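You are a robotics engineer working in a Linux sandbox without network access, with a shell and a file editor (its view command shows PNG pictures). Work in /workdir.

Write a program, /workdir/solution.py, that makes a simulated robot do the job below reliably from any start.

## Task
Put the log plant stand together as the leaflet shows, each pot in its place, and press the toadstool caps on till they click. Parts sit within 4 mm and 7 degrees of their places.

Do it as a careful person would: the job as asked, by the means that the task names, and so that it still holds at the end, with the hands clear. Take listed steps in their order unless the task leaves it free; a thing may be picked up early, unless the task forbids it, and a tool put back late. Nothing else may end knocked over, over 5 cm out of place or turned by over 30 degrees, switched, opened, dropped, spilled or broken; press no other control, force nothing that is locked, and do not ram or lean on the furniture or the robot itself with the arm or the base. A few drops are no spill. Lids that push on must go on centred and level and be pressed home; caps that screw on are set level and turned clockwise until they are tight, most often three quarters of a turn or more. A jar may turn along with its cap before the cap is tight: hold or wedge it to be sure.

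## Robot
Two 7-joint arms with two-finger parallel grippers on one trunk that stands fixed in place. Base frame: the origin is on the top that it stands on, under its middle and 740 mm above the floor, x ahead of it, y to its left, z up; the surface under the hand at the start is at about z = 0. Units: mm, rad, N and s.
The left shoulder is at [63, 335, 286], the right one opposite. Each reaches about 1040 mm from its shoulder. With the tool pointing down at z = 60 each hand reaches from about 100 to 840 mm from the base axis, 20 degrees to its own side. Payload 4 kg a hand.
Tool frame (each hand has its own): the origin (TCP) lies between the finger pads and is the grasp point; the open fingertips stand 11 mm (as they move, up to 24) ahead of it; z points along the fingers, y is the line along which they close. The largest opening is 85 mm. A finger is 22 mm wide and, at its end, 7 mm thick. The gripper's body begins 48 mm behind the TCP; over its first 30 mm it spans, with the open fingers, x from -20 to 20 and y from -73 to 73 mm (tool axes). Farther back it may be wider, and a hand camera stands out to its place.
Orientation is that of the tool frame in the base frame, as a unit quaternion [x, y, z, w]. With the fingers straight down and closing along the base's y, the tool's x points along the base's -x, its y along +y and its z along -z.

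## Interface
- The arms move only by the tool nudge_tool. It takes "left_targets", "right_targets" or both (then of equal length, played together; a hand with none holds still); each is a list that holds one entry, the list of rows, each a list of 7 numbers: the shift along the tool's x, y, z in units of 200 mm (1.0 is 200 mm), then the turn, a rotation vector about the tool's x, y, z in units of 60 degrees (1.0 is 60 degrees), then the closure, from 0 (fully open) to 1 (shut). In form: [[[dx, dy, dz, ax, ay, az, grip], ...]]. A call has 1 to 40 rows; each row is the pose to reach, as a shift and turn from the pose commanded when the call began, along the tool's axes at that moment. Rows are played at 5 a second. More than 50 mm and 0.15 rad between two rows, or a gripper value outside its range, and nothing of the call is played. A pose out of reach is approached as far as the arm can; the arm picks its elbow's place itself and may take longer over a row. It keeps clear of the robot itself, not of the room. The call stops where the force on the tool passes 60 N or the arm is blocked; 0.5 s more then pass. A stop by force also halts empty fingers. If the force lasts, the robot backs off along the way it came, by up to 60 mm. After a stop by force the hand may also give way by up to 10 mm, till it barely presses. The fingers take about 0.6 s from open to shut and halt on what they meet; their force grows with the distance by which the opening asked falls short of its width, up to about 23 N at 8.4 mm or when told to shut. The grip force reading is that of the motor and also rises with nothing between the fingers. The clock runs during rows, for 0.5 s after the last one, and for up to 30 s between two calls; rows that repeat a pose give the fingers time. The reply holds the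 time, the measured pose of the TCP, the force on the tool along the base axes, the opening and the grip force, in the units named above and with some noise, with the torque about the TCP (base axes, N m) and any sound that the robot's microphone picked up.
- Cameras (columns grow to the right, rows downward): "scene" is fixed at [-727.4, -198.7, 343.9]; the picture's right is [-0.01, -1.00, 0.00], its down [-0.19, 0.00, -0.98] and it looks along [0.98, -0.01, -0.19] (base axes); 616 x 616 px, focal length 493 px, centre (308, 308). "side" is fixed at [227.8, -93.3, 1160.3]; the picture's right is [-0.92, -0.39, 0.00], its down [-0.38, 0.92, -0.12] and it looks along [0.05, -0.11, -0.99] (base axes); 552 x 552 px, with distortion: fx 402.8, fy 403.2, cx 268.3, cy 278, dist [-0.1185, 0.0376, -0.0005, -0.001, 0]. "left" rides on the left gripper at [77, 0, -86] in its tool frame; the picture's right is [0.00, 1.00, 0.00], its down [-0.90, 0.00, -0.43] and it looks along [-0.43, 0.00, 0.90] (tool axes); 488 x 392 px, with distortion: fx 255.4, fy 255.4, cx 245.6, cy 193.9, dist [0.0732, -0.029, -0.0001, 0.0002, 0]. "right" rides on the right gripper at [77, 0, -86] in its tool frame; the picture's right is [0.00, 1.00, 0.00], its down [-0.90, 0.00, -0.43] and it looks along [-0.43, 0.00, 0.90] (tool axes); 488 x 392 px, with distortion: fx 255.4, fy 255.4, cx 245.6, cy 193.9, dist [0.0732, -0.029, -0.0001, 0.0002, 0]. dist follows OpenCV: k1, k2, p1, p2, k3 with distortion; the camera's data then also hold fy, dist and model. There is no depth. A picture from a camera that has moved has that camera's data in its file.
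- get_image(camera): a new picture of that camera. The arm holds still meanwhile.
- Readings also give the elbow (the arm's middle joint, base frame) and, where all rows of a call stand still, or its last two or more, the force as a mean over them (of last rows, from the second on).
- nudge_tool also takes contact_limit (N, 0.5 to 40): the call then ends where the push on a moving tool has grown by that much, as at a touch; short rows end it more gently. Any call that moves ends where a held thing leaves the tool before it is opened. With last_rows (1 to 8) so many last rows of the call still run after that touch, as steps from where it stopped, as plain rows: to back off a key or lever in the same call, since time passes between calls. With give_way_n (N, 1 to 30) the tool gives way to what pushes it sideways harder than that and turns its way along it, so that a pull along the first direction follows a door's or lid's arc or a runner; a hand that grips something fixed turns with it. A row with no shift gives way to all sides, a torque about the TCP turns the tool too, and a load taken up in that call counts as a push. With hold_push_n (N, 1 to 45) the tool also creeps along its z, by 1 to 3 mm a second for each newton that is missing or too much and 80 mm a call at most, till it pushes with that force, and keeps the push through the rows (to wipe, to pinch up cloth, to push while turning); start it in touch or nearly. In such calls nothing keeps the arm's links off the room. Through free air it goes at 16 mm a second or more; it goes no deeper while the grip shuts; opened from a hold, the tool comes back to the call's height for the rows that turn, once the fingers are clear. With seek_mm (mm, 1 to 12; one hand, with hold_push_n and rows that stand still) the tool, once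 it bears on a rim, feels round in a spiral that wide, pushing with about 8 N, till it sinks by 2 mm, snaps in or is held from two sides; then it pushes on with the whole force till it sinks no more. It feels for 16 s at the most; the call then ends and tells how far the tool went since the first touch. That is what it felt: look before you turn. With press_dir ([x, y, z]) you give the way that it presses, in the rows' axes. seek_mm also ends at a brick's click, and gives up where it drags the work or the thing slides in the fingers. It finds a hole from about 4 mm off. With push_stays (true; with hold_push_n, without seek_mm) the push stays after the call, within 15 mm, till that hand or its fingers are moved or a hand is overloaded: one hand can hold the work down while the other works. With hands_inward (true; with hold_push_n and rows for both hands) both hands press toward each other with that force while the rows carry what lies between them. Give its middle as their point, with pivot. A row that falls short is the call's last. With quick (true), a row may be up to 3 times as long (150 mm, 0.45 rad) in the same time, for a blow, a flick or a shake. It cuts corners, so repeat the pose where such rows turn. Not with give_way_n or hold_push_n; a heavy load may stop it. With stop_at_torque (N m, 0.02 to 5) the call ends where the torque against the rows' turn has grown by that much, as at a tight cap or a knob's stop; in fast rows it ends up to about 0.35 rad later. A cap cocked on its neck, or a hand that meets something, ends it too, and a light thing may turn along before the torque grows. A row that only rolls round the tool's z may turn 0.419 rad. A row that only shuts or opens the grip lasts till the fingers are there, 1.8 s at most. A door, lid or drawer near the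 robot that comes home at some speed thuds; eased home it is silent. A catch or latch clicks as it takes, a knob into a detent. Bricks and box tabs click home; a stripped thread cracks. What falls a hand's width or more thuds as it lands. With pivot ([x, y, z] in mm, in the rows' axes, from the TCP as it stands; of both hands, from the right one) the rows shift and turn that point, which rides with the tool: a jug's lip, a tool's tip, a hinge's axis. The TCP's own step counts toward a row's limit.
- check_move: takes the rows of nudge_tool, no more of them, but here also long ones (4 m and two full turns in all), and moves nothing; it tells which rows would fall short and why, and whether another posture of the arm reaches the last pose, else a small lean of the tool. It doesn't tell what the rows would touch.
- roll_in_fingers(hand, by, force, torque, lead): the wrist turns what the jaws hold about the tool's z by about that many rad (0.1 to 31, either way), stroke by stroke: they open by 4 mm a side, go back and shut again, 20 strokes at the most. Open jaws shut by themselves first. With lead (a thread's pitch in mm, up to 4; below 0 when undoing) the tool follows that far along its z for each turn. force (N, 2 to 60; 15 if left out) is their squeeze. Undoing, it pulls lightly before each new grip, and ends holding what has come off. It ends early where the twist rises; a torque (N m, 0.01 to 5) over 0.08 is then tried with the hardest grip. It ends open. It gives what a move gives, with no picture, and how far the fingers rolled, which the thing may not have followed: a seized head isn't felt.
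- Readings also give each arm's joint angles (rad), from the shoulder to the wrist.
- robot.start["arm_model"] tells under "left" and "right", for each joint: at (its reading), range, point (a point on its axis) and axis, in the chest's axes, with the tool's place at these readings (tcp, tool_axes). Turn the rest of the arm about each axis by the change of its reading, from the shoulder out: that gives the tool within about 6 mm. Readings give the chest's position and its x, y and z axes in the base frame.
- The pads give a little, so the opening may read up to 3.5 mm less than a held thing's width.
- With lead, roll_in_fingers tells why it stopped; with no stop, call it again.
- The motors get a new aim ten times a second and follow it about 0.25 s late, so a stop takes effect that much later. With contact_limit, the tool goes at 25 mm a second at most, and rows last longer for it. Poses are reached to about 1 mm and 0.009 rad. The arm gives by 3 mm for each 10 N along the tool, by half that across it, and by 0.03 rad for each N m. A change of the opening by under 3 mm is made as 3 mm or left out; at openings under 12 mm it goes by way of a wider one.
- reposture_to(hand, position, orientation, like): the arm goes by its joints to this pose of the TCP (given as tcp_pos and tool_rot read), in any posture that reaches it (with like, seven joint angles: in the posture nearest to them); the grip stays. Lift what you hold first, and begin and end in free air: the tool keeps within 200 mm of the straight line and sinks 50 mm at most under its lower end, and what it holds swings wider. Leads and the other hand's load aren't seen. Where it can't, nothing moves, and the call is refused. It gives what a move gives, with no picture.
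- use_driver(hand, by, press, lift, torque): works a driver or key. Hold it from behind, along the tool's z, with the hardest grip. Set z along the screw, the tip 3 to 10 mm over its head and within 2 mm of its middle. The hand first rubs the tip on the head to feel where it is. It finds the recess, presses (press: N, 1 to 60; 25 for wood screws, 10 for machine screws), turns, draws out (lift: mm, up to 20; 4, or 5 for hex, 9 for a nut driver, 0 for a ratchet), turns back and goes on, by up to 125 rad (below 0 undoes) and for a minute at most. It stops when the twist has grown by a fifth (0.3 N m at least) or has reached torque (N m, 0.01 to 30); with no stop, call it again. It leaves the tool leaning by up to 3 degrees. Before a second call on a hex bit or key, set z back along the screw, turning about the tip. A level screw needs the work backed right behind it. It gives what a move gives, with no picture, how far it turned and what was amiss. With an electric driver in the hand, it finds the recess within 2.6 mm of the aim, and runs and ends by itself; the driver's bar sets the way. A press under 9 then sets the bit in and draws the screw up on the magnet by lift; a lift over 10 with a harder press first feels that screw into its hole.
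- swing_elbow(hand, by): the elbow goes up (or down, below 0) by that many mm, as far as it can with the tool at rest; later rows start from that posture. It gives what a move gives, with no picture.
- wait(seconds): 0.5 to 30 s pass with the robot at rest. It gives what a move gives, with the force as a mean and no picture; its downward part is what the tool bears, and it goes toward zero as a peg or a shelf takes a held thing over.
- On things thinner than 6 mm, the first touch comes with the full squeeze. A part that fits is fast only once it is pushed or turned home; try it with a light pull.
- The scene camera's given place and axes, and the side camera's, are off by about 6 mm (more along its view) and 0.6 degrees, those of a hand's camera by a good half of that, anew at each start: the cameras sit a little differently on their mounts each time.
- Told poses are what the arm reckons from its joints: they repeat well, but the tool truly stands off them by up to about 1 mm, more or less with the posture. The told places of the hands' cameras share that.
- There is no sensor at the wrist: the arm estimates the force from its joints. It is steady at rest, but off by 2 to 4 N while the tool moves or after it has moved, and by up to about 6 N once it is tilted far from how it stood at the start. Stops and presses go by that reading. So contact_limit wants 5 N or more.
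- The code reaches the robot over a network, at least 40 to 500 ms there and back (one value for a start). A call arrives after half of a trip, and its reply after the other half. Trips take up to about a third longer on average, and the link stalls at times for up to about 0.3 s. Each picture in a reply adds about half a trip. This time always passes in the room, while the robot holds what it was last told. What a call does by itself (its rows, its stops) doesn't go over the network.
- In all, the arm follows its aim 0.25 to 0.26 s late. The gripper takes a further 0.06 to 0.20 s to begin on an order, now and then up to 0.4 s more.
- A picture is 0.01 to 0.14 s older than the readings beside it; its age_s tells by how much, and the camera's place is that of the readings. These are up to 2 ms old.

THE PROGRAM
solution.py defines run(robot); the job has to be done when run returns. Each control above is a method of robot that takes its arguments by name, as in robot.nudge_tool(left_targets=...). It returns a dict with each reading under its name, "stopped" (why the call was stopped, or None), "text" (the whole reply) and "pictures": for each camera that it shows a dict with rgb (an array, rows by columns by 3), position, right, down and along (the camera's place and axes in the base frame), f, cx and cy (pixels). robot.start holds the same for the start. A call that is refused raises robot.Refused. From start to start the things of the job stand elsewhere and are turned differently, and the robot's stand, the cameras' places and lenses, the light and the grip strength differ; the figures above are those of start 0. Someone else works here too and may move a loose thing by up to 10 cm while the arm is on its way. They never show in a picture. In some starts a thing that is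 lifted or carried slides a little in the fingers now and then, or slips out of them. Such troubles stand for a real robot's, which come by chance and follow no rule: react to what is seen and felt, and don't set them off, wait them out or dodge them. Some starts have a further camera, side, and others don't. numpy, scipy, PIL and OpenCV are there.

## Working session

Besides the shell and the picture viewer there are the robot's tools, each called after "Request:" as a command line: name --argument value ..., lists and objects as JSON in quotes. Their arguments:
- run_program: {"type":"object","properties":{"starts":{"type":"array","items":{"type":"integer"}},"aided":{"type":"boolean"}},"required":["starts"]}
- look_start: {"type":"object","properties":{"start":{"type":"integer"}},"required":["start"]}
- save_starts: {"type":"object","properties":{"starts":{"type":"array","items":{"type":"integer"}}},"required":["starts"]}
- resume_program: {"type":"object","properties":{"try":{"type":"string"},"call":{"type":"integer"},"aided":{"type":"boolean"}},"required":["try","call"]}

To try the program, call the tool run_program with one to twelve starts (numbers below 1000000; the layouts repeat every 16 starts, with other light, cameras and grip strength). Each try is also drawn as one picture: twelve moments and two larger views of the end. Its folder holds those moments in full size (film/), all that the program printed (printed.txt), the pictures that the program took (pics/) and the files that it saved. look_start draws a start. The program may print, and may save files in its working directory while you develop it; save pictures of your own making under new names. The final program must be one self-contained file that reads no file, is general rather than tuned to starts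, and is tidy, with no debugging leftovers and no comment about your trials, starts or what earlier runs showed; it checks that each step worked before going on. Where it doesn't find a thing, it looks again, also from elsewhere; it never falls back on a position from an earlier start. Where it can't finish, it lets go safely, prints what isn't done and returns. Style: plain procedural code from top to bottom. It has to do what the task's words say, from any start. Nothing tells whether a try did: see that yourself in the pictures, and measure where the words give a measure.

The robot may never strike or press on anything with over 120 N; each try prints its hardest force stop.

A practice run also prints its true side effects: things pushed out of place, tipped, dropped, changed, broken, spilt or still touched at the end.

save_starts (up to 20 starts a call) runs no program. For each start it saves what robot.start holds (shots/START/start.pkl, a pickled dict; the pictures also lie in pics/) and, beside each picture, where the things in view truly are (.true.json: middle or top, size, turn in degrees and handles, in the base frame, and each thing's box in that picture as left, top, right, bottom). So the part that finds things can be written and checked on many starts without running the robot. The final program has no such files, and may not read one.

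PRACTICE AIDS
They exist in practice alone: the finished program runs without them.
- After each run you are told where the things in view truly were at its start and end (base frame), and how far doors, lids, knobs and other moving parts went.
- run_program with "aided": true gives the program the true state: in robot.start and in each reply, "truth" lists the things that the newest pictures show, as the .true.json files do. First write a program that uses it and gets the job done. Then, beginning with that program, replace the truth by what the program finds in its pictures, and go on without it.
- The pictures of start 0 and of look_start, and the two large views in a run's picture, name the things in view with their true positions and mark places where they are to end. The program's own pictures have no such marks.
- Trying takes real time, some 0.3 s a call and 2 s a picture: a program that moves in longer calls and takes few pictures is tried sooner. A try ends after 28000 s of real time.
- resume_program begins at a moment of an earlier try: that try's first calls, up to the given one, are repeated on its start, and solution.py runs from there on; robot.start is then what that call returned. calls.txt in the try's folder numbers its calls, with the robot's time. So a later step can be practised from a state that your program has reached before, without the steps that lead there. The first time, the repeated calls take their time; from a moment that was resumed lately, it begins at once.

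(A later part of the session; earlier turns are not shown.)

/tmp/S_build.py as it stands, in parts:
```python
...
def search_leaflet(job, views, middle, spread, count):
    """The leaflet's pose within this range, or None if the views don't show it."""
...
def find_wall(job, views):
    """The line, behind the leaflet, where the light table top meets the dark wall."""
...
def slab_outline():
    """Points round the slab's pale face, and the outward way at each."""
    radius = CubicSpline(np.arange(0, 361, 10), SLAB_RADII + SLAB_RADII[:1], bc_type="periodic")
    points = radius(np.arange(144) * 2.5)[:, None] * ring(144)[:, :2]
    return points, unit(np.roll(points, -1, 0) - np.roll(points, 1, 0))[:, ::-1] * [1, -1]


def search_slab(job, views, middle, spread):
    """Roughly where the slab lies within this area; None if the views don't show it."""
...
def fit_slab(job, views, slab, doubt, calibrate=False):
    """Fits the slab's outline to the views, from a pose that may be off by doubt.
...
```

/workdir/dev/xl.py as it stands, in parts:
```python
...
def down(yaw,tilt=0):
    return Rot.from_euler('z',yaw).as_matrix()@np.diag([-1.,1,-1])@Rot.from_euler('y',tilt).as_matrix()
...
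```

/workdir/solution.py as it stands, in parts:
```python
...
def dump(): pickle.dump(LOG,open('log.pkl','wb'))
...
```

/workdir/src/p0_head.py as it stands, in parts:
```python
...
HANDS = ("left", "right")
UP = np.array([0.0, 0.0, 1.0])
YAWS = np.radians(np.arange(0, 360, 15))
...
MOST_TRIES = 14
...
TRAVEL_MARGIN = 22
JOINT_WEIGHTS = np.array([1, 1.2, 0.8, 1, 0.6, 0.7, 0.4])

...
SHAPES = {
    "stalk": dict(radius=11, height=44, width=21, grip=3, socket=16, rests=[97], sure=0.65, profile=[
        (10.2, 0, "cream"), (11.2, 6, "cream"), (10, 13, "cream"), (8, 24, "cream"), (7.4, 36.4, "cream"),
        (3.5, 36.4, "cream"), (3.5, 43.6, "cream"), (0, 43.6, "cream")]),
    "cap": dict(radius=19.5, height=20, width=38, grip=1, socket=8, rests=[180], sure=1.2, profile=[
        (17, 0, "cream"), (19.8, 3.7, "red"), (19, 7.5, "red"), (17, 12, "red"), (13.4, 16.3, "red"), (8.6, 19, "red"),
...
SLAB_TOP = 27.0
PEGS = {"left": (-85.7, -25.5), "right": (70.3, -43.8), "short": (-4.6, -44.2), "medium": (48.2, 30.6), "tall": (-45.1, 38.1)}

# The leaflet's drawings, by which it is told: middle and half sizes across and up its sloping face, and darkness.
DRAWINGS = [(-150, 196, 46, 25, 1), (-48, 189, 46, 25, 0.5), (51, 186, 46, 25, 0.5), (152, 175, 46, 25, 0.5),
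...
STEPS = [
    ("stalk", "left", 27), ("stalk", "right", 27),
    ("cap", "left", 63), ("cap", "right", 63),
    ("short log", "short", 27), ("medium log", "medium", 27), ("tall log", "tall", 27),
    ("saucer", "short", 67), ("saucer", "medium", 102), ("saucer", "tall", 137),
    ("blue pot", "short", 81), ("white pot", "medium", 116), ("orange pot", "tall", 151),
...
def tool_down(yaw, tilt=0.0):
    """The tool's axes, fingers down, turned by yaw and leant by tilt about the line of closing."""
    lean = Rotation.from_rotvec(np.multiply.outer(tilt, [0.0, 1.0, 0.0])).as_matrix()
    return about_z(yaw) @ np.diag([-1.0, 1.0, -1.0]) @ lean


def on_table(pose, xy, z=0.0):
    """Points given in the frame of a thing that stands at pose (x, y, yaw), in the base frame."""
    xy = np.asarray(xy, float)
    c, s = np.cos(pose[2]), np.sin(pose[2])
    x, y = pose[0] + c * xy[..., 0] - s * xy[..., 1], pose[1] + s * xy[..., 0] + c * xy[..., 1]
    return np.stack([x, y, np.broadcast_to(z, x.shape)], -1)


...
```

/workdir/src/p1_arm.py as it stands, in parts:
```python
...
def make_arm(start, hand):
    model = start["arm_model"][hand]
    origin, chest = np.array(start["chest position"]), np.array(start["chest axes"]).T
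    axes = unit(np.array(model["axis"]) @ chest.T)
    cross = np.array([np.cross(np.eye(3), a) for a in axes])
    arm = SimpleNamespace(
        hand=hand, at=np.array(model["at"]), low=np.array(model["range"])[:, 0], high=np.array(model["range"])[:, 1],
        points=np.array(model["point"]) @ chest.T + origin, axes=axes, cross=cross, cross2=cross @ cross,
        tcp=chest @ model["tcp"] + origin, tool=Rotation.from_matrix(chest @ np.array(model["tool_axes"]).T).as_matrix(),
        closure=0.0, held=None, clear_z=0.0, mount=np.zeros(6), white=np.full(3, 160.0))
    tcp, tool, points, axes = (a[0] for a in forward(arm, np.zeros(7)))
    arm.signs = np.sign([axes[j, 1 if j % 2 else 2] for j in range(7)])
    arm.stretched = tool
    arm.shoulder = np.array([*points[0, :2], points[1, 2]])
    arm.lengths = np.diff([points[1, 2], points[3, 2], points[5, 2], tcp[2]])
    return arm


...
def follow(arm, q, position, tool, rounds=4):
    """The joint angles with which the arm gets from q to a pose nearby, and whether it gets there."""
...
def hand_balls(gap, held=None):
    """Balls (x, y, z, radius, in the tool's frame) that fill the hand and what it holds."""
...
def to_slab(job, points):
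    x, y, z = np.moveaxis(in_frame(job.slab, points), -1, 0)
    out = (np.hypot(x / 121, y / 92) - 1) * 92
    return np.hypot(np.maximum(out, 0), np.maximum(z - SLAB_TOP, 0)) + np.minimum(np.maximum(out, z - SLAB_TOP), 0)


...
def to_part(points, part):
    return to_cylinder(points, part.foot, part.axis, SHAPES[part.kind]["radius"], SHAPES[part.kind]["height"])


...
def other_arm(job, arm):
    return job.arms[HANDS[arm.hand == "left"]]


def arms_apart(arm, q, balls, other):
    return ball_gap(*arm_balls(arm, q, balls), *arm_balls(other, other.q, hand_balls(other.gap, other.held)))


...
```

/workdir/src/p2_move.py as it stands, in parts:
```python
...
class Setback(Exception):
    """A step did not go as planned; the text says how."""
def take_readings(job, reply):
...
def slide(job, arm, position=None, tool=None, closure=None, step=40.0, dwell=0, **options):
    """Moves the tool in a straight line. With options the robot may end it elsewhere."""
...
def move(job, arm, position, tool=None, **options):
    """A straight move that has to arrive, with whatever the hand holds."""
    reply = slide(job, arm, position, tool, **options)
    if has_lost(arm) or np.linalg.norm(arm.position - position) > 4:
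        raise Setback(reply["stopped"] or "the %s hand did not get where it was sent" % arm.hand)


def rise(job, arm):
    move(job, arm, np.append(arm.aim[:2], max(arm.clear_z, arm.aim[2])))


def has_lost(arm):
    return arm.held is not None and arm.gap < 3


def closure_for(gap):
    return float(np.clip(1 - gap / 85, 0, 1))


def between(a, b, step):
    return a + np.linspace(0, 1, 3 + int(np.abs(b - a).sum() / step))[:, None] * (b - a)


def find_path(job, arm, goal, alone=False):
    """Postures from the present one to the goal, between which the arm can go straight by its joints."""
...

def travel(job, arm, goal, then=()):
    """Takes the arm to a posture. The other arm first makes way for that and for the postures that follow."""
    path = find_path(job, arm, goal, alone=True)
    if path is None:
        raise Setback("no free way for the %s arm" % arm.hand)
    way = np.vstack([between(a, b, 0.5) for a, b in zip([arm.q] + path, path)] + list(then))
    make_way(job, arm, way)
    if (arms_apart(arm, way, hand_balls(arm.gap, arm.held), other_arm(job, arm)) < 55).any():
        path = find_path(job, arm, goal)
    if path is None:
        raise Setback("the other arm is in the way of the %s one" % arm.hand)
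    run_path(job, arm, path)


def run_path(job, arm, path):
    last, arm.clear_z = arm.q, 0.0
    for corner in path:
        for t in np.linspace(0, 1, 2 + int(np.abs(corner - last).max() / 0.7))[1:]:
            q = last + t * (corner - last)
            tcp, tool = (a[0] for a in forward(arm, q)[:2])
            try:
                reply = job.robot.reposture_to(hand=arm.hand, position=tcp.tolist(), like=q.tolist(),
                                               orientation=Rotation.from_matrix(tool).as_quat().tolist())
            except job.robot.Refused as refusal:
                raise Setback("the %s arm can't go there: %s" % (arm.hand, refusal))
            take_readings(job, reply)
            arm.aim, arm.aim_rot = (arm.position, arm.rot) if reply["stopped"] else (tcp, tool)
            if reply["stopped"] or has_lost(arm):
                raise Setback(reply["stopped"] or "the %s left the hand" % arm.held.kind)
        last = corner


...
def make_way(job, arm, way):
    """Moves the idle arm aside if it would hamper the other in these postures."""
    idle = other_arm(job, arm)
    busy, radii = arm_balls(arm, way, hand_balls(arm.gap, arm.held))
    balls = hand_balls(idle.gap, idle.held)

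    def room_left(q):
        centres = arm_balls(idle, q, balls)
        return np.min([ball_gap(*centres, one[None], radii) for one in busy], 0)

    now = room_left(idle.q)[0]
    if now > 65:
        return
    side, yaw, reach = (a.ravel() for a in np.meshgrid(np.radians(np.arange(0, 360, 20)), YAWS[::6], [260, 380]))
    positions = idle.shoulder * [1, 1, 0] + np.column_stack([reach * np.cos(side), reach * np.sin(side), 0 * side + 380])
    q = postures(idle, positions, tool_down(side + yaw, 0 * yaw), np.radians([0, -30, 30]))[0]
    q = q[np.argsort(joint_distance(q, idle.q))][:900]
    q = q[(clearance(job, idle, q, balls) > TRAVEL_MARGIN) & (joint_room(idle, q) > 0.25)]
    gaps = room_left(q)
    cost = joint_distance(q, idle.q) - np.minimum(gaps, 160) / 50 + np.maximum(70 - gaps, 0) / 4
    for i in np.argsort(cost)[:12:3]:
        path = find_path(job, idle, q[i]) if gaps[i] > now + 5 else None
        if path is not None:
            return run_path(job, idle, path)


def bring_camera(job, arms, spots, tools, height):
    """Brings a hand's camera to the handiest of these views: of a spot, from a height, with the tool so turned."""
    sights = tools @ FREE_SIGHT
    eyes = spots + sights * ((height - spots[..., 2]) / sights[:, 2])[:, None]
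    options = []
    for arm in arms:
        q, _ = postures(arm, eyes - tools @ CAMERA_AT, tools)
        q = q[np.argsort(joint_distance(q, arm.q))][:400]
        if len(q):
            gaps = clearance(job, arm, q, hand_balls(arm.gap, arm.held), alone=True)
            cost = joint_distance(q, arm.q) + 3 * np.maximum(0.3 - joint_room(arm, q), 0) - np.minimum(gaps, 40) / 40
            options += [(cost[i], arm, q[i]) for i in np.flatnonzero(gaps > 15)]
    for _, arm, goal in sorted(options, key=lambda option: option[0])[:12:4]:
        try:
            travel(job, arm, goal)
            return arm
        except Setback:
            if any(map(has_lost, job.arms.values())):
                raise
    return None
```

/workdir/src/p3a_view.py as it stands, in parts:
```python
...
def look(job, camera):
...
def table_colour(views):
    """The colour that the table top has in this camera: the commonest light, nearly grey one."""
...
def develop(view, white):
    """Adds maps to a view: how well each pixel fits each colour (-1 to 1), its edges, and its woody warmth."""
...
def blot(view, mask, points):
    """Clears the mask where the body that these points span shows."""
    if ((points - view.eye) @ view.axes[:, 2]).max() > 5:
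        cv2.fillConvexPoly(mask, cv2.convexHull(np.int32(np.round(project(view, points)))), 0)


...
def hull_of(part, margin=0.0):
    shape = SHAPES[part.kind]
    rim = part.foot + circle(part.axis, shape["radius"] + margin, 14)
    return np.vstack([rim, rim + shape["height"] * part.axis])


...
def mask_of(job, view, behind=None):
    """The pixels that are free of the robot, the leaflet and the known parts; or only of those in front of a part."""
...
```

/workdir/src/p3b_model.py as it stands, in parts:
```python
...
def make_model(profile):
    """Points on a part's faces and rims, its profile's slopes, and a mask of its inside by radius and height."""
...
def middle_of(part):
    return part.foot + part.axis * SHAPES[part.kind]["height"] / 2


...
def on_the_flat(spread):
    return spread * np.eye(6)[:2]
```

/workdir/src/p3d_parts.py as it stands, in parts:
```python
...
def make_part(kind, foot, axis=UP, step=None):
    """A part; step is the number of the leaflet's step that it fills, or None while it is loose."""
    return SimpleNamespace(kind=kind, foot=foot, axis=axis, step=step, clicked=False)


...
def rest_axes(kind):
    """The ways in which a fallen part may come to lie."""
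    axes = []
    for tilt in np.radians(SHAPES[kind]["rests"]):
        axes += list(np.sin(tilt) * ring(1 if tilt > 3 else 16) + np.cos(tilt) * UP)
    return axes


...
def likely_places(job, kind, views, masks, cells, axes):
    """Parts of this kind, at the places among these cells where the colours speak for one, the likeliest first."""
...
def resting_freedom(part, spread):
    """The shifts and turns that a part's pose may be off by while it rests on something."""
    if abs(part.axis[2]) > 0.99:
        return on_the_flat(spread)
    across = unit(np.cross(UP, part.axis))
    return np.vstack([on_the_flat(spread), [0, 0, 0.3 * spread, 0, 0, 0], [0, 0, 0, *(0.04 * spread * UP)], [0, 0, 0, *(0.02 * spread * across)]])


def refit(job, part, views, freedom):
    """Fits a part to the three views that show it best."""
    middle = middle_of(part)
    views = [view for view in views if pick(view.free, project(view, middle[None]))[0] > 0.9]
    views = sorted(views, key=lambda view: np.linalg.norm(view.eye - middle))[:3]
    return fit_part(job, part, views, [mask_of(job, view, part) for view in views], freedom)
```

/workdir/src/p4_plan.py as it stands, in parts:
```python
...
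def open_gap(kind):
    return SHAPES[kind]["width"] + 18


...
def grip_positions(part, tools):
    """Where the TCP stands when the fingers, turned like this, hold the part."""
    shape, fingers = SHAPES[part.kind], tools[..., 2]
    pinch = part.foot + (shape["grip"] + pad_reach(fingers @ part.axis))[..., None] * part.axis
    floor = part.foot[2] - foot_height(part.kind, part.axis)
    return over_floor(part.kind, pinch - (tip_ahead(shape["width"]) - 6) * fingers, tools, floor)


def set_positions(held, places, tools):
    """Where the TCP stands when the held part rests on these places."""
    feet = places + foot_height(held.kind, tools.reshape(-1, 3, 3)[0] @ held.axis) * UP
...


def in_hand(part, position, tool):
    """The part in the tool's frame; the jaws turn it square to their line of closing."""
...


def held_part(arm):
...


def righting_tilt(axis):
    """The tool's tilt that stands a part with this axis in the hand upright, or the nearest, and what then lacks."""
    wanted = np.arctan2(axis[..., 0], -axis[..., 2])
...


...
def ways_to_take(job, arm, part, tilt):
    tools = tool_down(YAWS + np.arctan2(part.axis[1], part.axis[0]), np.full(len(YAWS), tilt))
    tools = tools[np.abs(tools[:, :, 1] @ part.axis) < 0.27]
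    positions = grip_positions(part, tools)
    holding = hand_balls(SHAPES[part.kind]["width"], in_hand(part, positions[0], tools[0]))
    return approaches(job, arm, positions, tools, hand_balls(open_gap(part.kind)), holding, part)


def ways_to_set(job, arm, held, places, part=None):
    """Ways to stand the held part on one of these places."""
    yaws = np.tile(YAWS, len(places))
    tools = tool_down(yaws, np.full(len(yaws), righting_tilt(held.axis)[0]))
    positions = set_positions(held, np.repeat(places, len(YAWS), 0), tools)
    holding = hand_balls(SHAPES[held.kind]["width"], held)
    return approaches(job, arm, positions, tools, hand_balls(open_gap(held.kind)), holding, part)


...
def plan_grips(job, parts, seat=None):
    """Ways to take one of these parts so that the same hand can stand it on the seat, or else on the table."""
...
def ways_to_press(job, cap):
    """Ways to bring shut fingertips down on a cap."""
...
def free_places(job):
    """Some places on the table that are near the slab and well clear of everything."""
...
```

```bash
cd /workdir && python - <<'EOF'
def sub(path, old, new):
    s=open(path).read(); assert s.count(old)==1,(path,old,s.count(old)); open(path,'w').write(s.replace(old,new))
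s=open('src/p2_move.py').read()
a=s.index('def travel'); b=s.index('def run_path')
s=s[:a]+'''def travel(job, arm, goal, then=()):
    """Takes the arm to a posture, if there is a way. The other arm makes way for that and for the postures that follow."""
    path = find_path(job, arm, goal, alone=True)
    if path is None:
        return False
    way = np.vstack([between(a, b, 0.5) for a, b in zip([arm.q] + path, path)] + list(then))
    make_way(job, arm, way)
    gaps = arms_apart(arm, way, hand_balls(arm.gap, arm.held), other_arm(job, arm))
    if gaps.min() < 55:
        path = find_path(job, arm, goal) if gaps[-1] > 20 else None
    if path is not None:
        run_path(job, arm, path)
    return path is not None


'''+s[b:]
a=s.index('    for _, arm, goal in sorted(options')
s=s[:a]+'''    for _, arm, goal in sorted(options, key=lambda option: option[0])[:12:4]:
        if travel(job, arm, goal):
            return arm
    return None
'''
s=s.replace("tool_down(side + yaw, 0 * yaw)","tool_down(side + yaw)")
open('src/p2_move.py','w').write(s)
s=open('src/p4_plan.py').read()
s=s.replace("np.full(len(YAWS), tilt)","tilt")
s=s.replace('''    yaws = np.tile(YAWS, len(places))
    tools = tool_down(yaws, np.full(len(yaws), righting_tilt(held.axis)[0]))
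''','''    tools = tool_down(np.tile(YAWS, len(places)), righting_tilt(held.axis)[0])
''')
open('src/p4_plan.py','w').write(s)
sub('src/p1_arm.py','closure=0.0, held=None, clear_z=0.0,','closure=0.0, held=None, errand=None, clear_z=0.0,')
sub('src/p0_head.py','''# The leaflet's drawings''','''# Spots on the bench from above which all of it is seen: along the wall from the leaflet, and out from the wall.
SURVEY_SPOTS = np.array([(0, -420), (-300, -300), (-430, -420), (-300, -540), (0, -600), (300, -540), (450, -420), (300, -300)])

# The leaflet's drawings''')
EOF
cat > src/p5_stock.py <<'EOF'


# ---------------------------------------------------------------- taking stock

def table_cells(job, pitch, half_width, front):
    return on_table(job.wall, np.mgrid[-half_width:half_width:pitch, front:-30:pitch].reshape(2, -1).T)


def seat_of(job, step):
    _, peg, height = STEPS[step]
    return on_table(job.slab, PEGS[peg], height)


def survey(job, scatter):
    """Views of the whole table top; with scatter (mm), from new places and sides."""
    views = []
    for spot in SURVEY_SPOTS:
        yaws = YAWS[:12] + job.random.uniform(0, 2 * np.pi) if scatter else YAWS
        for spread in (scatter, scatter + 70):
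            arm = bring_camera(job, job.arms.values(), on_table(job.wall, job.random.normal(spot, spread)), tool_down(yaws), 380)
            if arm is not None:
                views.append(look(job, arm.hand))
                break
    return views


def look_round(job, arms, spot, height, tilt=0.0):
    """Views of a spot from three sides."""
    views, first = [], job.random.uniform(0, 2 * np.pi)
    for side in range(3):
        yaws = first + np.radians(120 * side + np.arange(-45, 46, 15))
        for higher, lean in ((0, tilt), (45, tilt), (45, 0.0), (100, 0.0)):
            arm = bring_camera(job, arms, spot, tool_down(yaws, lean), height + higher)
            if arm is not None:
                views.append(look(job, arm.hand))
                break
    return views


def find_leaflet(job):
    """Finds the leaflet, and by it roughly the wall. The hands turn their cameras round till it shows."""
    for attempt in range(5):
        views = [look(job, camera) for camera in job.robot.start["pictures"] if attempt or camera != "side"]
        job.leaflet = search_leaflet(job, views, (450, 0, -np.pi / 2), (350, 600, np.pi / 2), 20000 * (1 + attempt))
        if job.leaflet is not None:
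            job.wall = np.append(on_table(job.leaflet, (0, 120))[:2], job.leaflet[2])
            return
        for arm in job.arms.values():
            rolled = np.append(arm.q[:6], (arm.q[6] + 3.8) % 5.2 - 2.6)
            run_path(job, arm, [rolled])
    raise Setback("the leaflet is not to be seen")


def balance_colours(job, views):
    for hand, arm in job.arms.items():
        own = [view for view in views if view.hand == hand]
        if own:
            arm.white = table_colour(own)
        for view in own:
            develop(view, arm.white)


def calibrate(job, views, height):
    """Adds views of the slab by each hand to these, and finds from them how the cameras sit on the hands."""
    earlier = len(views)
    for arm in job.arms.values():
        views += look_round(job, [arm], on_table(job.slab, (0, 0), SLAB_TOP), height)
    balance_colours(job, views)
    fit = fit_slab(job, views, job.slab, 6, calibrate=True)
    if np.any((fit.counts > 40)[earlier:] & (fit.shares < 0.4)[earlier:]):
        raise Setback("the views of the slab disagree")
    job.slab = fit.pose
    for arm, mount in zip(job.arms.values(), fit.mounts):
        arm.mount = mount


def get_bearings(job):
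    """Finds the room, the slab and the parts, and calibrates the hands' cameras."""
    if job.leaflet is None:
        find_leaflet(job)
    views = survey(job, 60 * (job.unease > 0))
    balance_colours(job, views)
    leaflet = search_leaflet(job, views, job.leaflet, (25, 25, 0.1), 300)
    job.leaflet = job.leaflet if leaflet is None else leaflet
    job.wall, job.wall_doubt = find_wall(job, views), 0.01
    job.slab = search_slab(job, views, on_table(job.wall, (0, -420))[:2], 450)
    if job.slab is None:
        raise Setback("the slab is not to be seen")
    calibrate(job, views, 300)
    find_loose_parts(job, views)
    job.floor = 45
    calibrate(job, views, 170)


def track_slab(job, views, doubt):
    """Brings the slab's pose, and that of the parts on it, up to date; tells how far it has gone."""
    fit = fit_slab(job, views, job.slab, doubt)
    if fit.counts.sum() < 15:
        return 0.0
    if fit.shares @ fit.counts < 0.45 * fit.counts.sum():
        rough = search_slab(job, views, job.slab[:2], 130 + 40 * job.unease)
        fit = None if rough is None else fit_slab(job, views, rough, 5)
        if fit is None or fit.shares @ fit.counts < max(0.6 * fit.counts.sum(), 45):
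            raise Setback("the slab is not where it was")
    gone = np.linalg.norm(on_table(fit.pose, list(PEGS.values())) - on_table(job.slab, list(PEGS.values())), axis=1).max()
    job.slab = fit.pose
    for part in job.parts:
        if part.step is not None:
            part.foot = seat_of(job, part.step)
    return gone


def is_there(fit):
    return fit.edges > 0.3 and fit.colours > -0.6


def is_seated(job, part, views):
    """Whether the views leave no doubt that the part is on its seat, or don't show that seat."""
    snug = refit(job, part, views, on_the_flat(1))
    askew = refit(job, part, views, ANY_WAY)
    off = np.linalg.norm(askew.foot - part.foot) > 4 or askew.axis[2] < np.cos(np.radians(7))
    return not snug.seen or (is_there(snug) and not (off and askew.merit > snug.merit + 0.25))


def stack_on(job, peg):
    return sorted((part for part in job.parts if part.step is not None and STEPS[part.step][1] == peg), key=lambda part: part.step)


def forget(job, part):
    job.parts = [other for other in job.parts if other is not part]


def missing_kinds(job):
    known = [part.kind for part in job.parts] + [arm.held.kind for arm in job.arms.values() if arm.held is not None]
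    return [kind for kind in SHAPES if known.count(kind) < sum(step[0] == kind for step in STEPS)]


def open_steps(job):
    """For each peg, the first step that is not done."""
    done = [part.step for part in job.parts]
    left = [[step for step, (_, on, _) in enumerate(STEPS) if on == peg and step not in done] for peg in PEGS]
    return sorted(steps[0] for steps in left if steps)


def candidates(job, views, fallen):
    """Fits of the missing parts to the views: standing on the table, or with fallen anywhere and in any pose."""
    cells = table_cells(job, 5, 720 if fallen else 560, -800)
    masks = [mask_of(job, view) for view in views]
    if not fallen:
        cells = cells[to_slab(job, cells) > 0]
        for view, mask in zip(views, masks):
            blot(view, mask, np.vstack([on_table(job.slab, slab_outline()[0] * 1.08, z) for z in (0, SLAB_TOP)]))
    fits = []
    for kind in missing_kinds(job):
        places = likely_places(job, kind, views, masks, cells, [UP] + (rest_axes(kind) if fallen else []))
        fits += [refit(job, part, views, resting_freedom(part, 4)) for part in places[:6]]
        if fallen:
            fits += [refit(job, make_part(kind, seat_of(job, step)), views, ANY_WAY) for step in open_steps(job)]
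    return sorted(fits, key=lambda fit: -fit.merit)


def search_parts(job, views):
    """Notes the loose parts that the views show beyond doubt; gives the likeliest places of those still missing."""
    job.parts = [part for part in job.parts if part.step is not None]
    hunches = {}
    for fallen in (False, True):
        for fit in candidates(job, views, fallen) if missing_kinds(job) else ():
            shape = SHAPES[fit.kind]
            taken = any(to_part(middle_of(fit), part) < min(shape["radius"], shape["height"] / 2) - 9 for part in job.parts)
            if taken or fit.kind not in missing_kinds(job):
                continue
            if fit.merit > shape["sure"] and fit.edges > 0.35:
                job.parts.append(fit)
            elif fallen:
                hunches.setdefault(fit.kind, middle_of(fit))
    return [spot for kind, spot in hunches.items() if kind in missing_kinds(job)]


def find_loose_parts(job, views):
    """Finds the loose parts in these views; for those that don't show, looks closer and from elsewhere."""
    hunches, more = search_parts(job, views), []
    for attempt in range(4):
        if not missing_kinds(job):
            break
        if attempt % 2:
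            views, more = survey(job, 90), []
        for spot in hunches[:2] if attempt % 2 == 0 else ():
            more += look_round(job, job.arms.values(), spot, 230 + spot[2])
        hunches = search_parts(job, views + more)
    for part in job.parts:
        for step in open_steps(job) if part.step is None else ():
            seated = make_part(STEPS[step][0], seat_of(job, step), UP, step)
            if seated.kind == part.kind and np.linalg.norm(seated.foot - part.foot) < 3 and part.axis[2] > 0.995:
                part.foot, part.axis, part.step = seated.foot, UP, step


def take_stock(job):
    """Looks at the slab and at what is on it and, if the hands are free, finds all loose parts anew."""
    views = look_round(job, job.arms.values(), on_table(job.slab, (0, 0), 70), 340, tilt=-0.3)
    if not views:
        raise Setback("no camera gets to the slab")
    track_slab(job, views, 3)
    for peg in PEGS:
        for part in reversed(stack_on(job, peg)):
            if is_seated(job, part, views):
                break
            forget(job, part)
    if open_steps(job) and all(arm.held is None for arm in job.arms.values()):
        find_loose_parts(job, views + survey(job, 0))
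EOF
cat > src/p6_job.py <<'EOF'


# ---------------------------------------------------------------- handling the parts

def go_over(job, ways, gap=None):
    """Takes an arm to the top of the best of these ways that it can get to, and gives that way; else None."""
    for way in sorted(ways, key=total_cost)[:24:4]:
        if gap is not None and abs(way.arm.gap - gap) > 3:
            slide(job, way.arm, closure=closure_for(gap))
        if travel(job, way.arm, way.top, [way.bottom]):
            way.arm.clear_z = way.position[2] + way.lift
            return way
    return None


def sight(job, arm, part):
    """Makes sure that a loose part near the hand is still there, and brings its pose up to date."""
    view = look(job, arm.hand)
    fit = fit_part(job, part, [view], [mask_of(job, view, part)], resting_freedom(part, 4))
    if not is_there(fit):
        raise Setback("the %s is not where it was" % part.kind)
    part.foot, part.axis = fit.foot, fit.axis


def fit_held(job, arm, view, freedom):
    return fit_part(job, held_part(arm), [view], [np.ones_like(view.free)], freedom)


def take(job, way):
    """Goes down on a part, looking at it on the way, grips it, measures it in the fingers and lifts it."""
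    arm, part = way.arm, way.part
    over_part = hull_of(part)[:, 2].max() + 36 - way.position[2]
    sight(job, arm, part)
    move(job, arm, grip_positions(part, way.tool) + min(over_part, way.lift) * UP, way.tool)
    sight(job, arm, part)
    move(job, arm, grip_positions(part, way.tool), way.tool, step=5, contact_limit=10)
    sight(job, arm, part)
    if np.linalg.norm(grip_positions(part, way.tool) - arm.aim) > 1.5:
        move(job, arm, grip_positions(part, way.tool), way.tool, step=5, contact_limit=10)
    slide(job, arm, closure=1)
    if abs(arm.gap - SHAPES[part.kind]["width"]) > 5:
        slide(job, arm, closure=closure_for(open_gap(part.kind)))
        raise Setback("the fingers missed the %s" % part.kind)
    forget(job, part)
    arm.held = in_hand(part, arm.position, arm.rot)
    arm.held.foot[1] = 0
    fit = fit_held(job, arm, look(job, arm.hand), resting_freedom(part, 2))
    if fit.edges > 0.25:
        arm.held = in_hand(fit, arm.position, arm.rot)
    rise(job, arm)


def fetch(job, step):
    """Takes a part for this step. What lies on the slab, has fallen or can't go there at once is taken to be set down."""
    loose = [part for part in job.parts if part.step is None]
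    strays = [part for part in loose if to_slab(job, part.foot * [1, 1, 0]) < 0]
    wanted = [part for part in loose if part.kind == STEPS[step][0]]
    standing = [part for part in wanted if part.axis[2] > 0.99]
    for parts, errand in ((strays, None), (standing, step), (wanted, None)):
        way = parts and go_over(job, plan_grips(job, parts, None if errand is None else seat_of(job, errand)),
                                max(open_gap(part.kind) for part in parts))
        if way:
            way.arm.errand = errand
            return take(job, way)
    raise Setback("no hand gets at the %s" % STEPS[step][0])


def check_hold(job, arm, view):
    """Measures how the held part has slid in the fingers; tells whether it is still held as it was taken."""
    if has_lost(arm):
        raise Setback("the %s left the hand" % arm.held.kind)
    slid = fit_held(job, arm, view, [[0, 0, 8, 0, 0, 0]])
    pad = np.array([[*(5 * arm.rot[:, 0]), 0, 0, 0], [*(6 * arm.rot[:, 2]), 0, 0, 0], [0, 0, 0, *(0.15 * arm.rot[:, 1])]])
    turned = fit_held(job, arm, view, pad)
    best = turned if turned.merit > slid.merit + 0.3 else slid
    if best.edges > 0.25:
        arm.held = in_hand(best, arm.position, arm.rot)
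    return best is slid


def release(job, arm):
    slide(job, arm, closure=closure_for(open_gap(arm.held.kind)))
    if arm.gap < SHAPES[arm.held.kind]["width"] + 8:
        take_readings(job, job.robot.wait(seconds=1))
    arm.held = None
    rise(job, arm)


def stands_off(job, arm, step):
    """How far the held part is above its seat."""
    check_hold(job, arm, look(job, arm.hand))
    return held_part(arm).foot[2] - seat_of(job, step)[2]


def seat(job, arm):
    """Carries the held part over its seat, feels it down onto it, lets go and sees that it sits."""
    step, kind = arm.errand, arm.held.kind
    way = None
    if step in open_steps(job) and abs(arm.gap - SHAPES[kind]["width"]) < 5:
        way = go_over(job, ways_to_set(job, arm, arm.held, seat_of(job, step)[None]))
    if way is None:
        arm.errand = None
        return
    for height, doubt in ((SHAPES[kind]["socket"] + 14, 2), (None, 1)):
        view = look(job, arm.hand)
        if not check_hold(job, arm, view) or track_slab(job, [view], doubt) > 8:
            return rise(job, arm)
        target = set_positions(arm.held, seat_of(job, step), way.tool)
        move(job, arm, np.append(target[:2], arm.aim[2]) if height is None else target + height * UP, way.tool)
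    clicks = job.clicks
    slide(job, arm, target - 5 * UP, step=4, contact_limit=6)
    slide(job, arm, np.append(arm.aim[:2], target[2] - 5), step=2, contact_limit=10 if kind == "cap" else 14)
    if stands_off(job, arm, step) > 3.5:
        slide(job, arm, dwell=10, hold_push_n=10, seek_mm=4, press_dir=(-UP @ arm.aim_rot).tolist())
        if stands_off(job, arm, step) > 3.5:
            arm.errand = None
            raise Setback("the %s did not go onto its seat" % kind)
    part = make_part(kind, seat_of(job, step), UP, step)
    part.clicked = job.clicks > clicks
    job.parts.append(part)
    release(job, arm)
    view = look(job, arm.hand)
    track_slab(job, [view], 2)
    if not is_seated(job, part, [view]):
        raise Setback("the %s doesn't seem to sit on its seat" % kind)
    job.unease = 0


def set_down(job, arm):
    """Stands the held part on a free place of the table; if it can't be turned far enough, it topples upright."""
    check_hold(job, arm, look(job, arm.hand))
    way = go_over(job, ways_to_set(job, arm, arm.held, free_places(job)))
    if way is None:
        raise Setback("there is no place to set the %s down" % arm.held.kind)
    move(job, arm, way.position + 25 * UP, way.tool)
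    slide(job, arm, way.position - 3 * UP, step=3, contact_limit=7)
    if has_lost(arm):
        raise Setback("the %s left the hand" % arm.held.kind)
    part = make_part(arm.held.kind, middle_of(held_part(arm)) * [1, 1, 0])
    job.parts.append(part)
    release(job, arm)
    sight(job, arm, part)


def press(job, cap):
    """Presses a cap with shut fingertips, a little harder each time, till it clicks."""
    way = go_over(job, ways_to_press(job, cap), 0)
    if way is None:
        raise Setback("no hand gets at the cap")
    arm, offset = way.arm, way.position - cap.foot
    move(job, arm, way.position + 25 * UP, way.tool)
    view = look(job, arm.hand)
    if track_slab(job, [view], 1) > 8:
        return rise(job, arm)
    if not is_seated(job, cap, [view]):
        raise Setback("the cap is not on its stalk")
    move(job, arm, cap.foot + offset + 8 * UP, way.tool)
    clicks, at_rest = job.clicks, arm.force[2]
    slide(job, arm, cap.foot + offset - 3 * UP, step=2, contact_limit=10)
    for _ in range(7):
        if job.clicks > clicks or arm.force[2] - at_rest > 36 or arm.position[2] < (cap.foot + offset)[2] - 7:
            break
        slide(job, arm, arm.aim - 2.5 * UP)
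    cap.clicked = job.clicks > clicks
    rise(job, arm)
    if not cap.clicked:
        raise Setback("the cap did not click")


# ---------------------------------------------------------------- the job

def next_step(job):
    """The first of the leaflet's steps that is left and can be done, or None."""
    loose = [part.kind for part in job.parts if part.step is None]
    steps = [step for step in open_steps(job) if STEPS[step][0] in loose]
    steps += [part.step for part in job.parts if part.kind == "cap" and part.step is not None and not part.clicked]
    return min((step for step in steps if job.tries[step] < MOST_TRIES), default=None)


def advance(job):
    """Does the next thing that is to be done; False when nothing is left."""
    holder = next((arm for arm in job.arms.values() if arm.held is not None), None)
    step = next_step(job)
    if not job.ready:
        get_bearings(job)
        job.ready, job.stale, job.unease = True, False, 0
    elif job.stale or (holder is None and step is None and not job.checked):
        take_stock(job)
        job.stale, job.checked = False, holder is None
    elif holder is not None and holder.errand is None:
        set_down(job, holder)
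    elif holder is not None:
        job.tries[holder.errand] += 1
        seat(job, holder)
    elif step is not None:
        job.tries[step] += 1
        job.checked = False
        cap = next((part for part in job.parts if part.step == step), None)
        fetch(job, step) if cap is None else press(job, cap)
    else:
        return False
    return True


def recover(job):
    """After a setback: lets things come to rest and takes the hands up and clear."""
    job.stale, job.unease = True, job.unease + 1
    take_readings(job, job.robot.wait(seconds=2))
    for arm in job.arms.values():
        if has_lost(arm):
            arm.held = None
        if arm.clear_z > arm.position[2] + 4:
            slide(job, arm, np.append(arm.aim[:2], arm.clear_z))


def let_go(job, arm):
    """Lowers what a hand still holds till it rests, opens, and goes back up."""
    arm.clear_z = arm.aim[2]
    for _ in range(3):
        if slide(job, arm, np.append(arm.aim[:2], max(arm.aim[2] - 190, 10)), step=5, contact_limit=7)["stopped"]:
            break
    slide(job, arm, closure=closure_for(open_gap(arm.held.kind)))
    slide(job, arm, np.append(arm.aim[:2], arm.clear_z))


def run(robot):
    job = SimpleNamespace(
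        robot=robot, arms={hand: make_arm(robot.start, hand) for hand in HANDS}, random=np.random.default_rng(0),
        models={kind: make_model(shape["profile"]) for kind, shape in SHAPES.items()},
        leaflet=None, wall=None, wall_doubt=0.07, floor=130, slab=None, parts=[],
        ready=False, stale=False, checked=False, unease=0, clicks=0, tries=[0] * len(STEPS))
    take_readings(job, robot.start)
    for arm in job.arms.values():
        arm.aim, arm.aim_rot = arm.position, arm.rot
    for _ in range(150):
        try:
            if job.unease > 15 or not advance(job):
                break
        except Setback as setback:
            print("Setback:", setback)
            recover(job)
    for arm in job.arms.values():
        if arm.held is not None:
            let_go(job, arm)
    done = [part.step for part in job.parts if part.kind != "cap" or part.clicked]
    undone = ["%s (%s peg)" % STEPS[step][:2] for step in range(len(STEPS)) if step not in done]
    print("Not done: " + ", ".join(undone) if undone else "The plant stand is put together.")
EOF
python - <<'EOF'
def sub(path, old, new):
    s=open(path).read(); assert s.count(old)==1,(path,old,s.count(old)); open(path,'w').write(s.replace(old,new))
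sub('/workdir/src/p0_head.py','''JOINT_WEIGHTS =''','''ANY_WAY = np.diag([4, 4, 4, 0.15, 0.15, 0])[:5]
JOINT_WEIGHTS =''')
EOF
cat > dev/spy.py <<'EOF'


# ================================================================ development wrapper
import pickle,time,traceback,sys
KIND={'toadstool stalk':'stalk','toadstool cap':'cap','log saucer':'saucer'}
LOG=[]; G=SimpleNamespace(job=None,stage='',keep=True)
np.set_printoptions(linewidth=220,suppress=True,precision=2)
class Spy:
    def __init__(s,robot): s.r=robot; s.start=robot.start; s.Refused=robot.Refused; s.last=robot.start; s.truth=robot.start.get('truth'); s.n=0
    def __getattr__(s,name):
        f=getattr(s.r,name)
        def call(**kw):
            s.n+=1
            try: r=f(**kw)
            except s.Refused as e:
                print('REFUSED',s.n,name,e); raise
            if 'truth' in r: s.truth=r['truth']
            if 'time_s' in r:
                s.last=r
                h=kw.get('hand') or ('left' if 'left_targets' in kw else 'right')
                extra=[l for l in r['text'].split('\n') if not l.startswith(('time_s','left_','right_','chest','left joints','right joints'))]
                opt={k:v for k,v in kw.items() if k not in('left_targets','right_targets','hand','position','orientation','like','press_dir')}
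                dq=np.abs(np.array(kw['like'])-r[h+'_joint angles']).max().round(2) if 'like' in kw else ''
                print('   ',s.n,name[:5],h[0],r['time_s'],r[h+'_tcp_pos'],'F',r[h+'_ft_force'],'gap',r[h+'_finger_gap'],r[h+'_finger_force'],dq,opt or '',extra or '','STOP '+r['stopped'] if r['stopped'] else '')
            elif name=='get_image':
                j=G.job; cam=kw['camera']
                state=None if j is None else pickle.dumps(dict(parts=j.parts,slab=j.slab,leaflet=j.leaflet,wall=j.wall,arms={h:dict(mount=a.mount,white=a.white,held=a.held) for h,a in j.arms.items()}))
                p=dict(r['pictures'][cam]); p.pop('rgb') if not G.keep else None
                LOG.append(dict(n=s.n,pic=p,cam=cam,tag=G.stage,state=state,read={k:v for k,v in s.last.items() if k not in('pictures','truth','arm_model')},truth=r.get('truth')))
            return r
        return call
def true_of(kind,middle):
    T=[t for t in G.job.robot.truth or [] if KIND.get(t['name'],t['name'])==kind]
    if not T: return ''
    t=min(T,key=lambda t:np.linalg.norm(np.array(t['centre'])-middle))
    return 'err %s tilt %s'%((middle-t['centre']).round(1),t['tilt'])
def say_part(p):
    s='%s mid %s tilt %.0f'%(p.kind,middle_of(p).round(0),np.degrees(np.arccos(np.clip(p.axis[2],-1,1))))
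    if hasattr(p,'merit'): s+=' e%.2f c%.2f s%.1f'%(p.edges,p.colours,p.seen)
    return s+' '+true_of(p.kind,middle_of(p))
def hook(name,before=None,after=None,stage=False):
    f=globals()[name]
    def g(*a,**k):
        old=G.stage
        if stage: G.stage=name
        if before: before(*a,**k)
        t=time.process_time()
        try: r=f(*a,**k)
        finally: G.stage=old
        if after: after(r,time.process_time()-t,*a,**k)
        return r
    globals()[name]=g
def slab_err(pose):
    for t in G.job.robot.truth or []:
        if 'slab' in t['name']:
            d=(pose-[*t['centre'][:2],np.radians(t['yaw'])])*[1,1,57.3]; d[2]=(d[2]+180)%360-180; return d.round(1)
def set_job(job): G.job=job
hook('advance',before=set_job)
for nm in ('get_bearings','take_stock','set_down','press','survey','look_round','find_leaflet','recover'): hook(nm,before=lambda *a,nm=nm,**k:print('>>',nm,'pic',len(LOG)),stage=True)
hook('fetch',before=lambda job,step:print('>> fetch',step,STEPS[step],'pic',len(LOG)),stage=True)
hook('seat',before=lambda job,arm:print('>> seat',arm.errand,arm.hand,'pic',len(LOG)),stage=True)
hook('go_over',after=lambda w,t,job,ways,*a:print('  way',len(ways),None if w is None else (w.arm.hand,'tilt',round(float(np.degrees(righting_tilt(UP@w.tool)[0]))),'cost',round(float(w.cost),1),'lift',int(w.lift)),'cpu %.1f'%t))
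hook('plan_grips',after=lambda r,t,*a:print('  plan_grips',len(r),'cpu %.1f'%t))
hook('fit_slab',after=lambda f,t,*a,**k:print('  slab',f.pose.round(2),'err',slab_err(f.pose),'n',f.counts.astype(int),'sh',f.shares,'cpu %.1f'%t,*(['\n    strains',f.strains.round(1),'mounts',(f.mounts/[1,1,1,.003,.003,.003]).round(1).tolist()] if k.get('calibrate') else [])))
hook('search_flat',after=lambda r,t,*a:print('  search_flat',r[0].round(2),round(float(r[1]),2),'cpu %.1f'%t))
hook('candidates',after=lambda r,t,job,views,fallen:print('  candidates fallen' if fallen else '  candidates',len(views),'cpu %.1f'%t,*['\n      '+say_part(p) for p in r[:(8 if fallen else 17)]]))
hook('search_parts',after=lambda r,t,job,views:print('  FOUND missing',missing_kinds(job),'hunches',r,*['\n      '+say_part(p) for p in job.parts if p.step is None and p.axis[2]<0.99]))
hook('is_seated',after=lambda r,t,job,part,views:print('  is_seated',r,say_part(part)))
_fit=fit_part
def fit_part(job,part,views,masks,freedom,*a):
    r=_fit(job,part,views,masks,freedom,*a)
    if sys._getframe(1).f_code.co_name in('sight','fit_held') or sys._getframe(2).f_code.co_name=='is_seated': print('    fit',len(freedom),'moved',(middle_of(r)-middle_of(part)).round(1),say_part(r))
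    return r
_run=run
def run(robot):
    t=time.time(); c=time.process_time()
    try: _run(Spy(robot))
    except Exception: print('CRASH',traceback.format_exc())
    print('REAL %.0f CPU %.0f pics %d'%(time.time()-t,time.process_time()-c,len(LOG)))
    pickle.dump(LOG,open('log.pkl','wb')); print('\n'*3000)
EOF
cat src/p*.py dev/spy.py > solution.py && python -c "import solution" && echo ok
df -h /workdir | tail -1; du -sh runs
```

```text
ok
/dev/vda        252G  2.3G   79G   3% /
779M	runs
```

Request:
run_program --starts '[0,1]' --aided true

```text
start 0: the program ran to its end; ended at 714 s after 449 calls; force stops 0; side effects: none; picture: runs/010_start0/film.png
truly, at the start (base frame, mm): trunk slab middle [328.0, -155.0, 22.0], turned -45.0 degrees; tall log middle [344.0, 26.0, 60.0], turned -74.0 degrees; log saucer middle [295.0, -330.0, 11.0], turned -110.0 degrees; orange pot middle [537.0, -198.0, 25.0], turned 21.0 degrees; medium log middle [-6.0, 142.0, 42.0], turned 146.0 degrees; log saucer middle [404.0, -348.0, 11.0], turned -45.0 degrees; white pot middle [470.0, -549.0, 25.0], turned 44.0 degrees; short log middle [113.0, 184.0, 25.0], turned -134.0 degrees; log saucer middle [352.0, -474.0, 11.0], turned -14.0 degrees; blue pot middle [499.0, -297.0, 25.0], turned -47.0 degrees; toadstool stalk middle [285.0, 131.0, 22.0], turned 140.0 degrees; toadstool stalk middle [456.0, -57.0, 22.0], turned 43.0 degrees; toadstool cap middle [278.0, 52.0, 10.0], turned 56.0 degrees; toadstool cap middle [201.0, -1.0, 10.0], turned -153.0 degrees; plant stand leaflet middle [570.0, 23.0, 133.0], turned -45.0 degrees
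truly, at the end (base frame, mm): trunk slab middle [328.0, -155.0, 22.0], turned -45.0 degrees; tall log middle [324.0, -96.0, 87.0], turned -103.0 degrees; log saucer middle [294.0, -183.0, 78.0], turned -125.0 degrees; orange pot middle [322.0, -97.0, 176.0], turned 51.0 degrees; medium log middle [384.0, -167.0, 69.0], turned 101.0 degrees; log saucer middle [384.0, -167.0, 113.0], turned -30.0 degrees; white pot middle [385.0, -168.0, 141.0], turned 103.0 degrees; short log middle [294.0, -183.0, 52.0], turned -134.0 degrees; log saucer middle [323.0, -96.0, 148.0], turned 46.0 degrees; blue pot middle [293.0, -183.0, 106.0], turned -17.0 degrees; toadstool stalk middle [348.0, -236.0, 49.0], turned -160.0 degrees; toadstool stalk middle [250.0, -113.0, 49.0], turned 14.0 degrees; toadstool cap middle [348.0, -236.0, 73.0], turned 40.0 degrees; toadstool cap middle [250.0, -113.0, 73.0], turned -154.0 degrees; plant stand leaflet middle [570.0, 23.0, 133.0], turned -45.0 degrees

start 1: the program ran to its end; ended at 682 s after 405 calls; force stops 0; side effects: none; picture: runs/010_start1/film.png
truly, at the start (base frame, mm): trunk slab middle [322.0, -192.0, 22.0], turned -90.0 degrees; tall log middle [142.0, -97.0, 60.0], turned -47.0 degrees; log saucer middle [174.0, -324.0, 11.0], turned 79.0 degrees; orange pot middle [340.0, -400.0, 25.0], turned 70.0 degrees; medium log middle [73.0, -133.0, 42.0], turned -102.0 degrees; log saucer middle [84.0, -521.0, 11.0], turned -117.0 degrees; white pot middle [173.0, -434.0, 25.0], turned 158.0 degrees; short log middle [237.0, -3.0, 25.0], turned -48.0 degrees; log saucer middle [352.0, -529.0, 11.0], turned -73.0 degrees; blue pot middle [479.0, -116.0, 25.0], turned 122.0 degrees; toadstool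 stalk middle [497.0, -194.0, 22.0], turned -76.0 degrees; toadstool stalk middle [168.0, -157.0, 22.0], turned -11.0 degrees; toadstool cap middle [287.0, 206.0, 10.0], turned 177.0 degrees; toadstool cap middle [518.0, 20.0, 10.0], turned 98.0 degrees; plant stand leaflet middle [625.0, -235.0, 133.0], turned -91.0 degrees
truly, at the end (base frame, mm): trunk slab middle [322.0, -192.0, 22.0], turned -90.0 degrees; tall log middle [361.0, -147.0, 87.0], turned -17.0 degrees; log saucer middle [353.0, -240.0, 113.0], turned 124.0 degrees; orange pot middle [360.0, -147.0, 176.0], turned 100.0 degrees; medium log middle [353.0, -241.0, 69.0], turned -72.0 degrees; log saucer middle [361.0, -147.0, 148.0], turned -163.0 degrees; white pot middle [353.0, -241.0, 141.0], turned 128.0 degrees; short log middle [279.0, -188.0, 52.0], turned -49.0 degrees; log saucer middle [279.0, -188.0, 78.0], turned -13.0 degrees; blue pot middle [279.0, -189.0, 106.0], turned 106.0 degrees; toadstool stalk middle [279.0, -262.0, 49.0], turned -105.0 degrees; toadstool stalk middle [297.0, -107.0, 49.0], turned -11.0 degrees; toadstool cap middle [279.0, -262.0, 73.0], turned -92.0 degrees; toadstool cap middle [297.0, -107.0, 74.0], turned 68.0 degrees; plant stand leaflet middle [625.0, -235.0, 133.0], turned -91.0 degrees
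```

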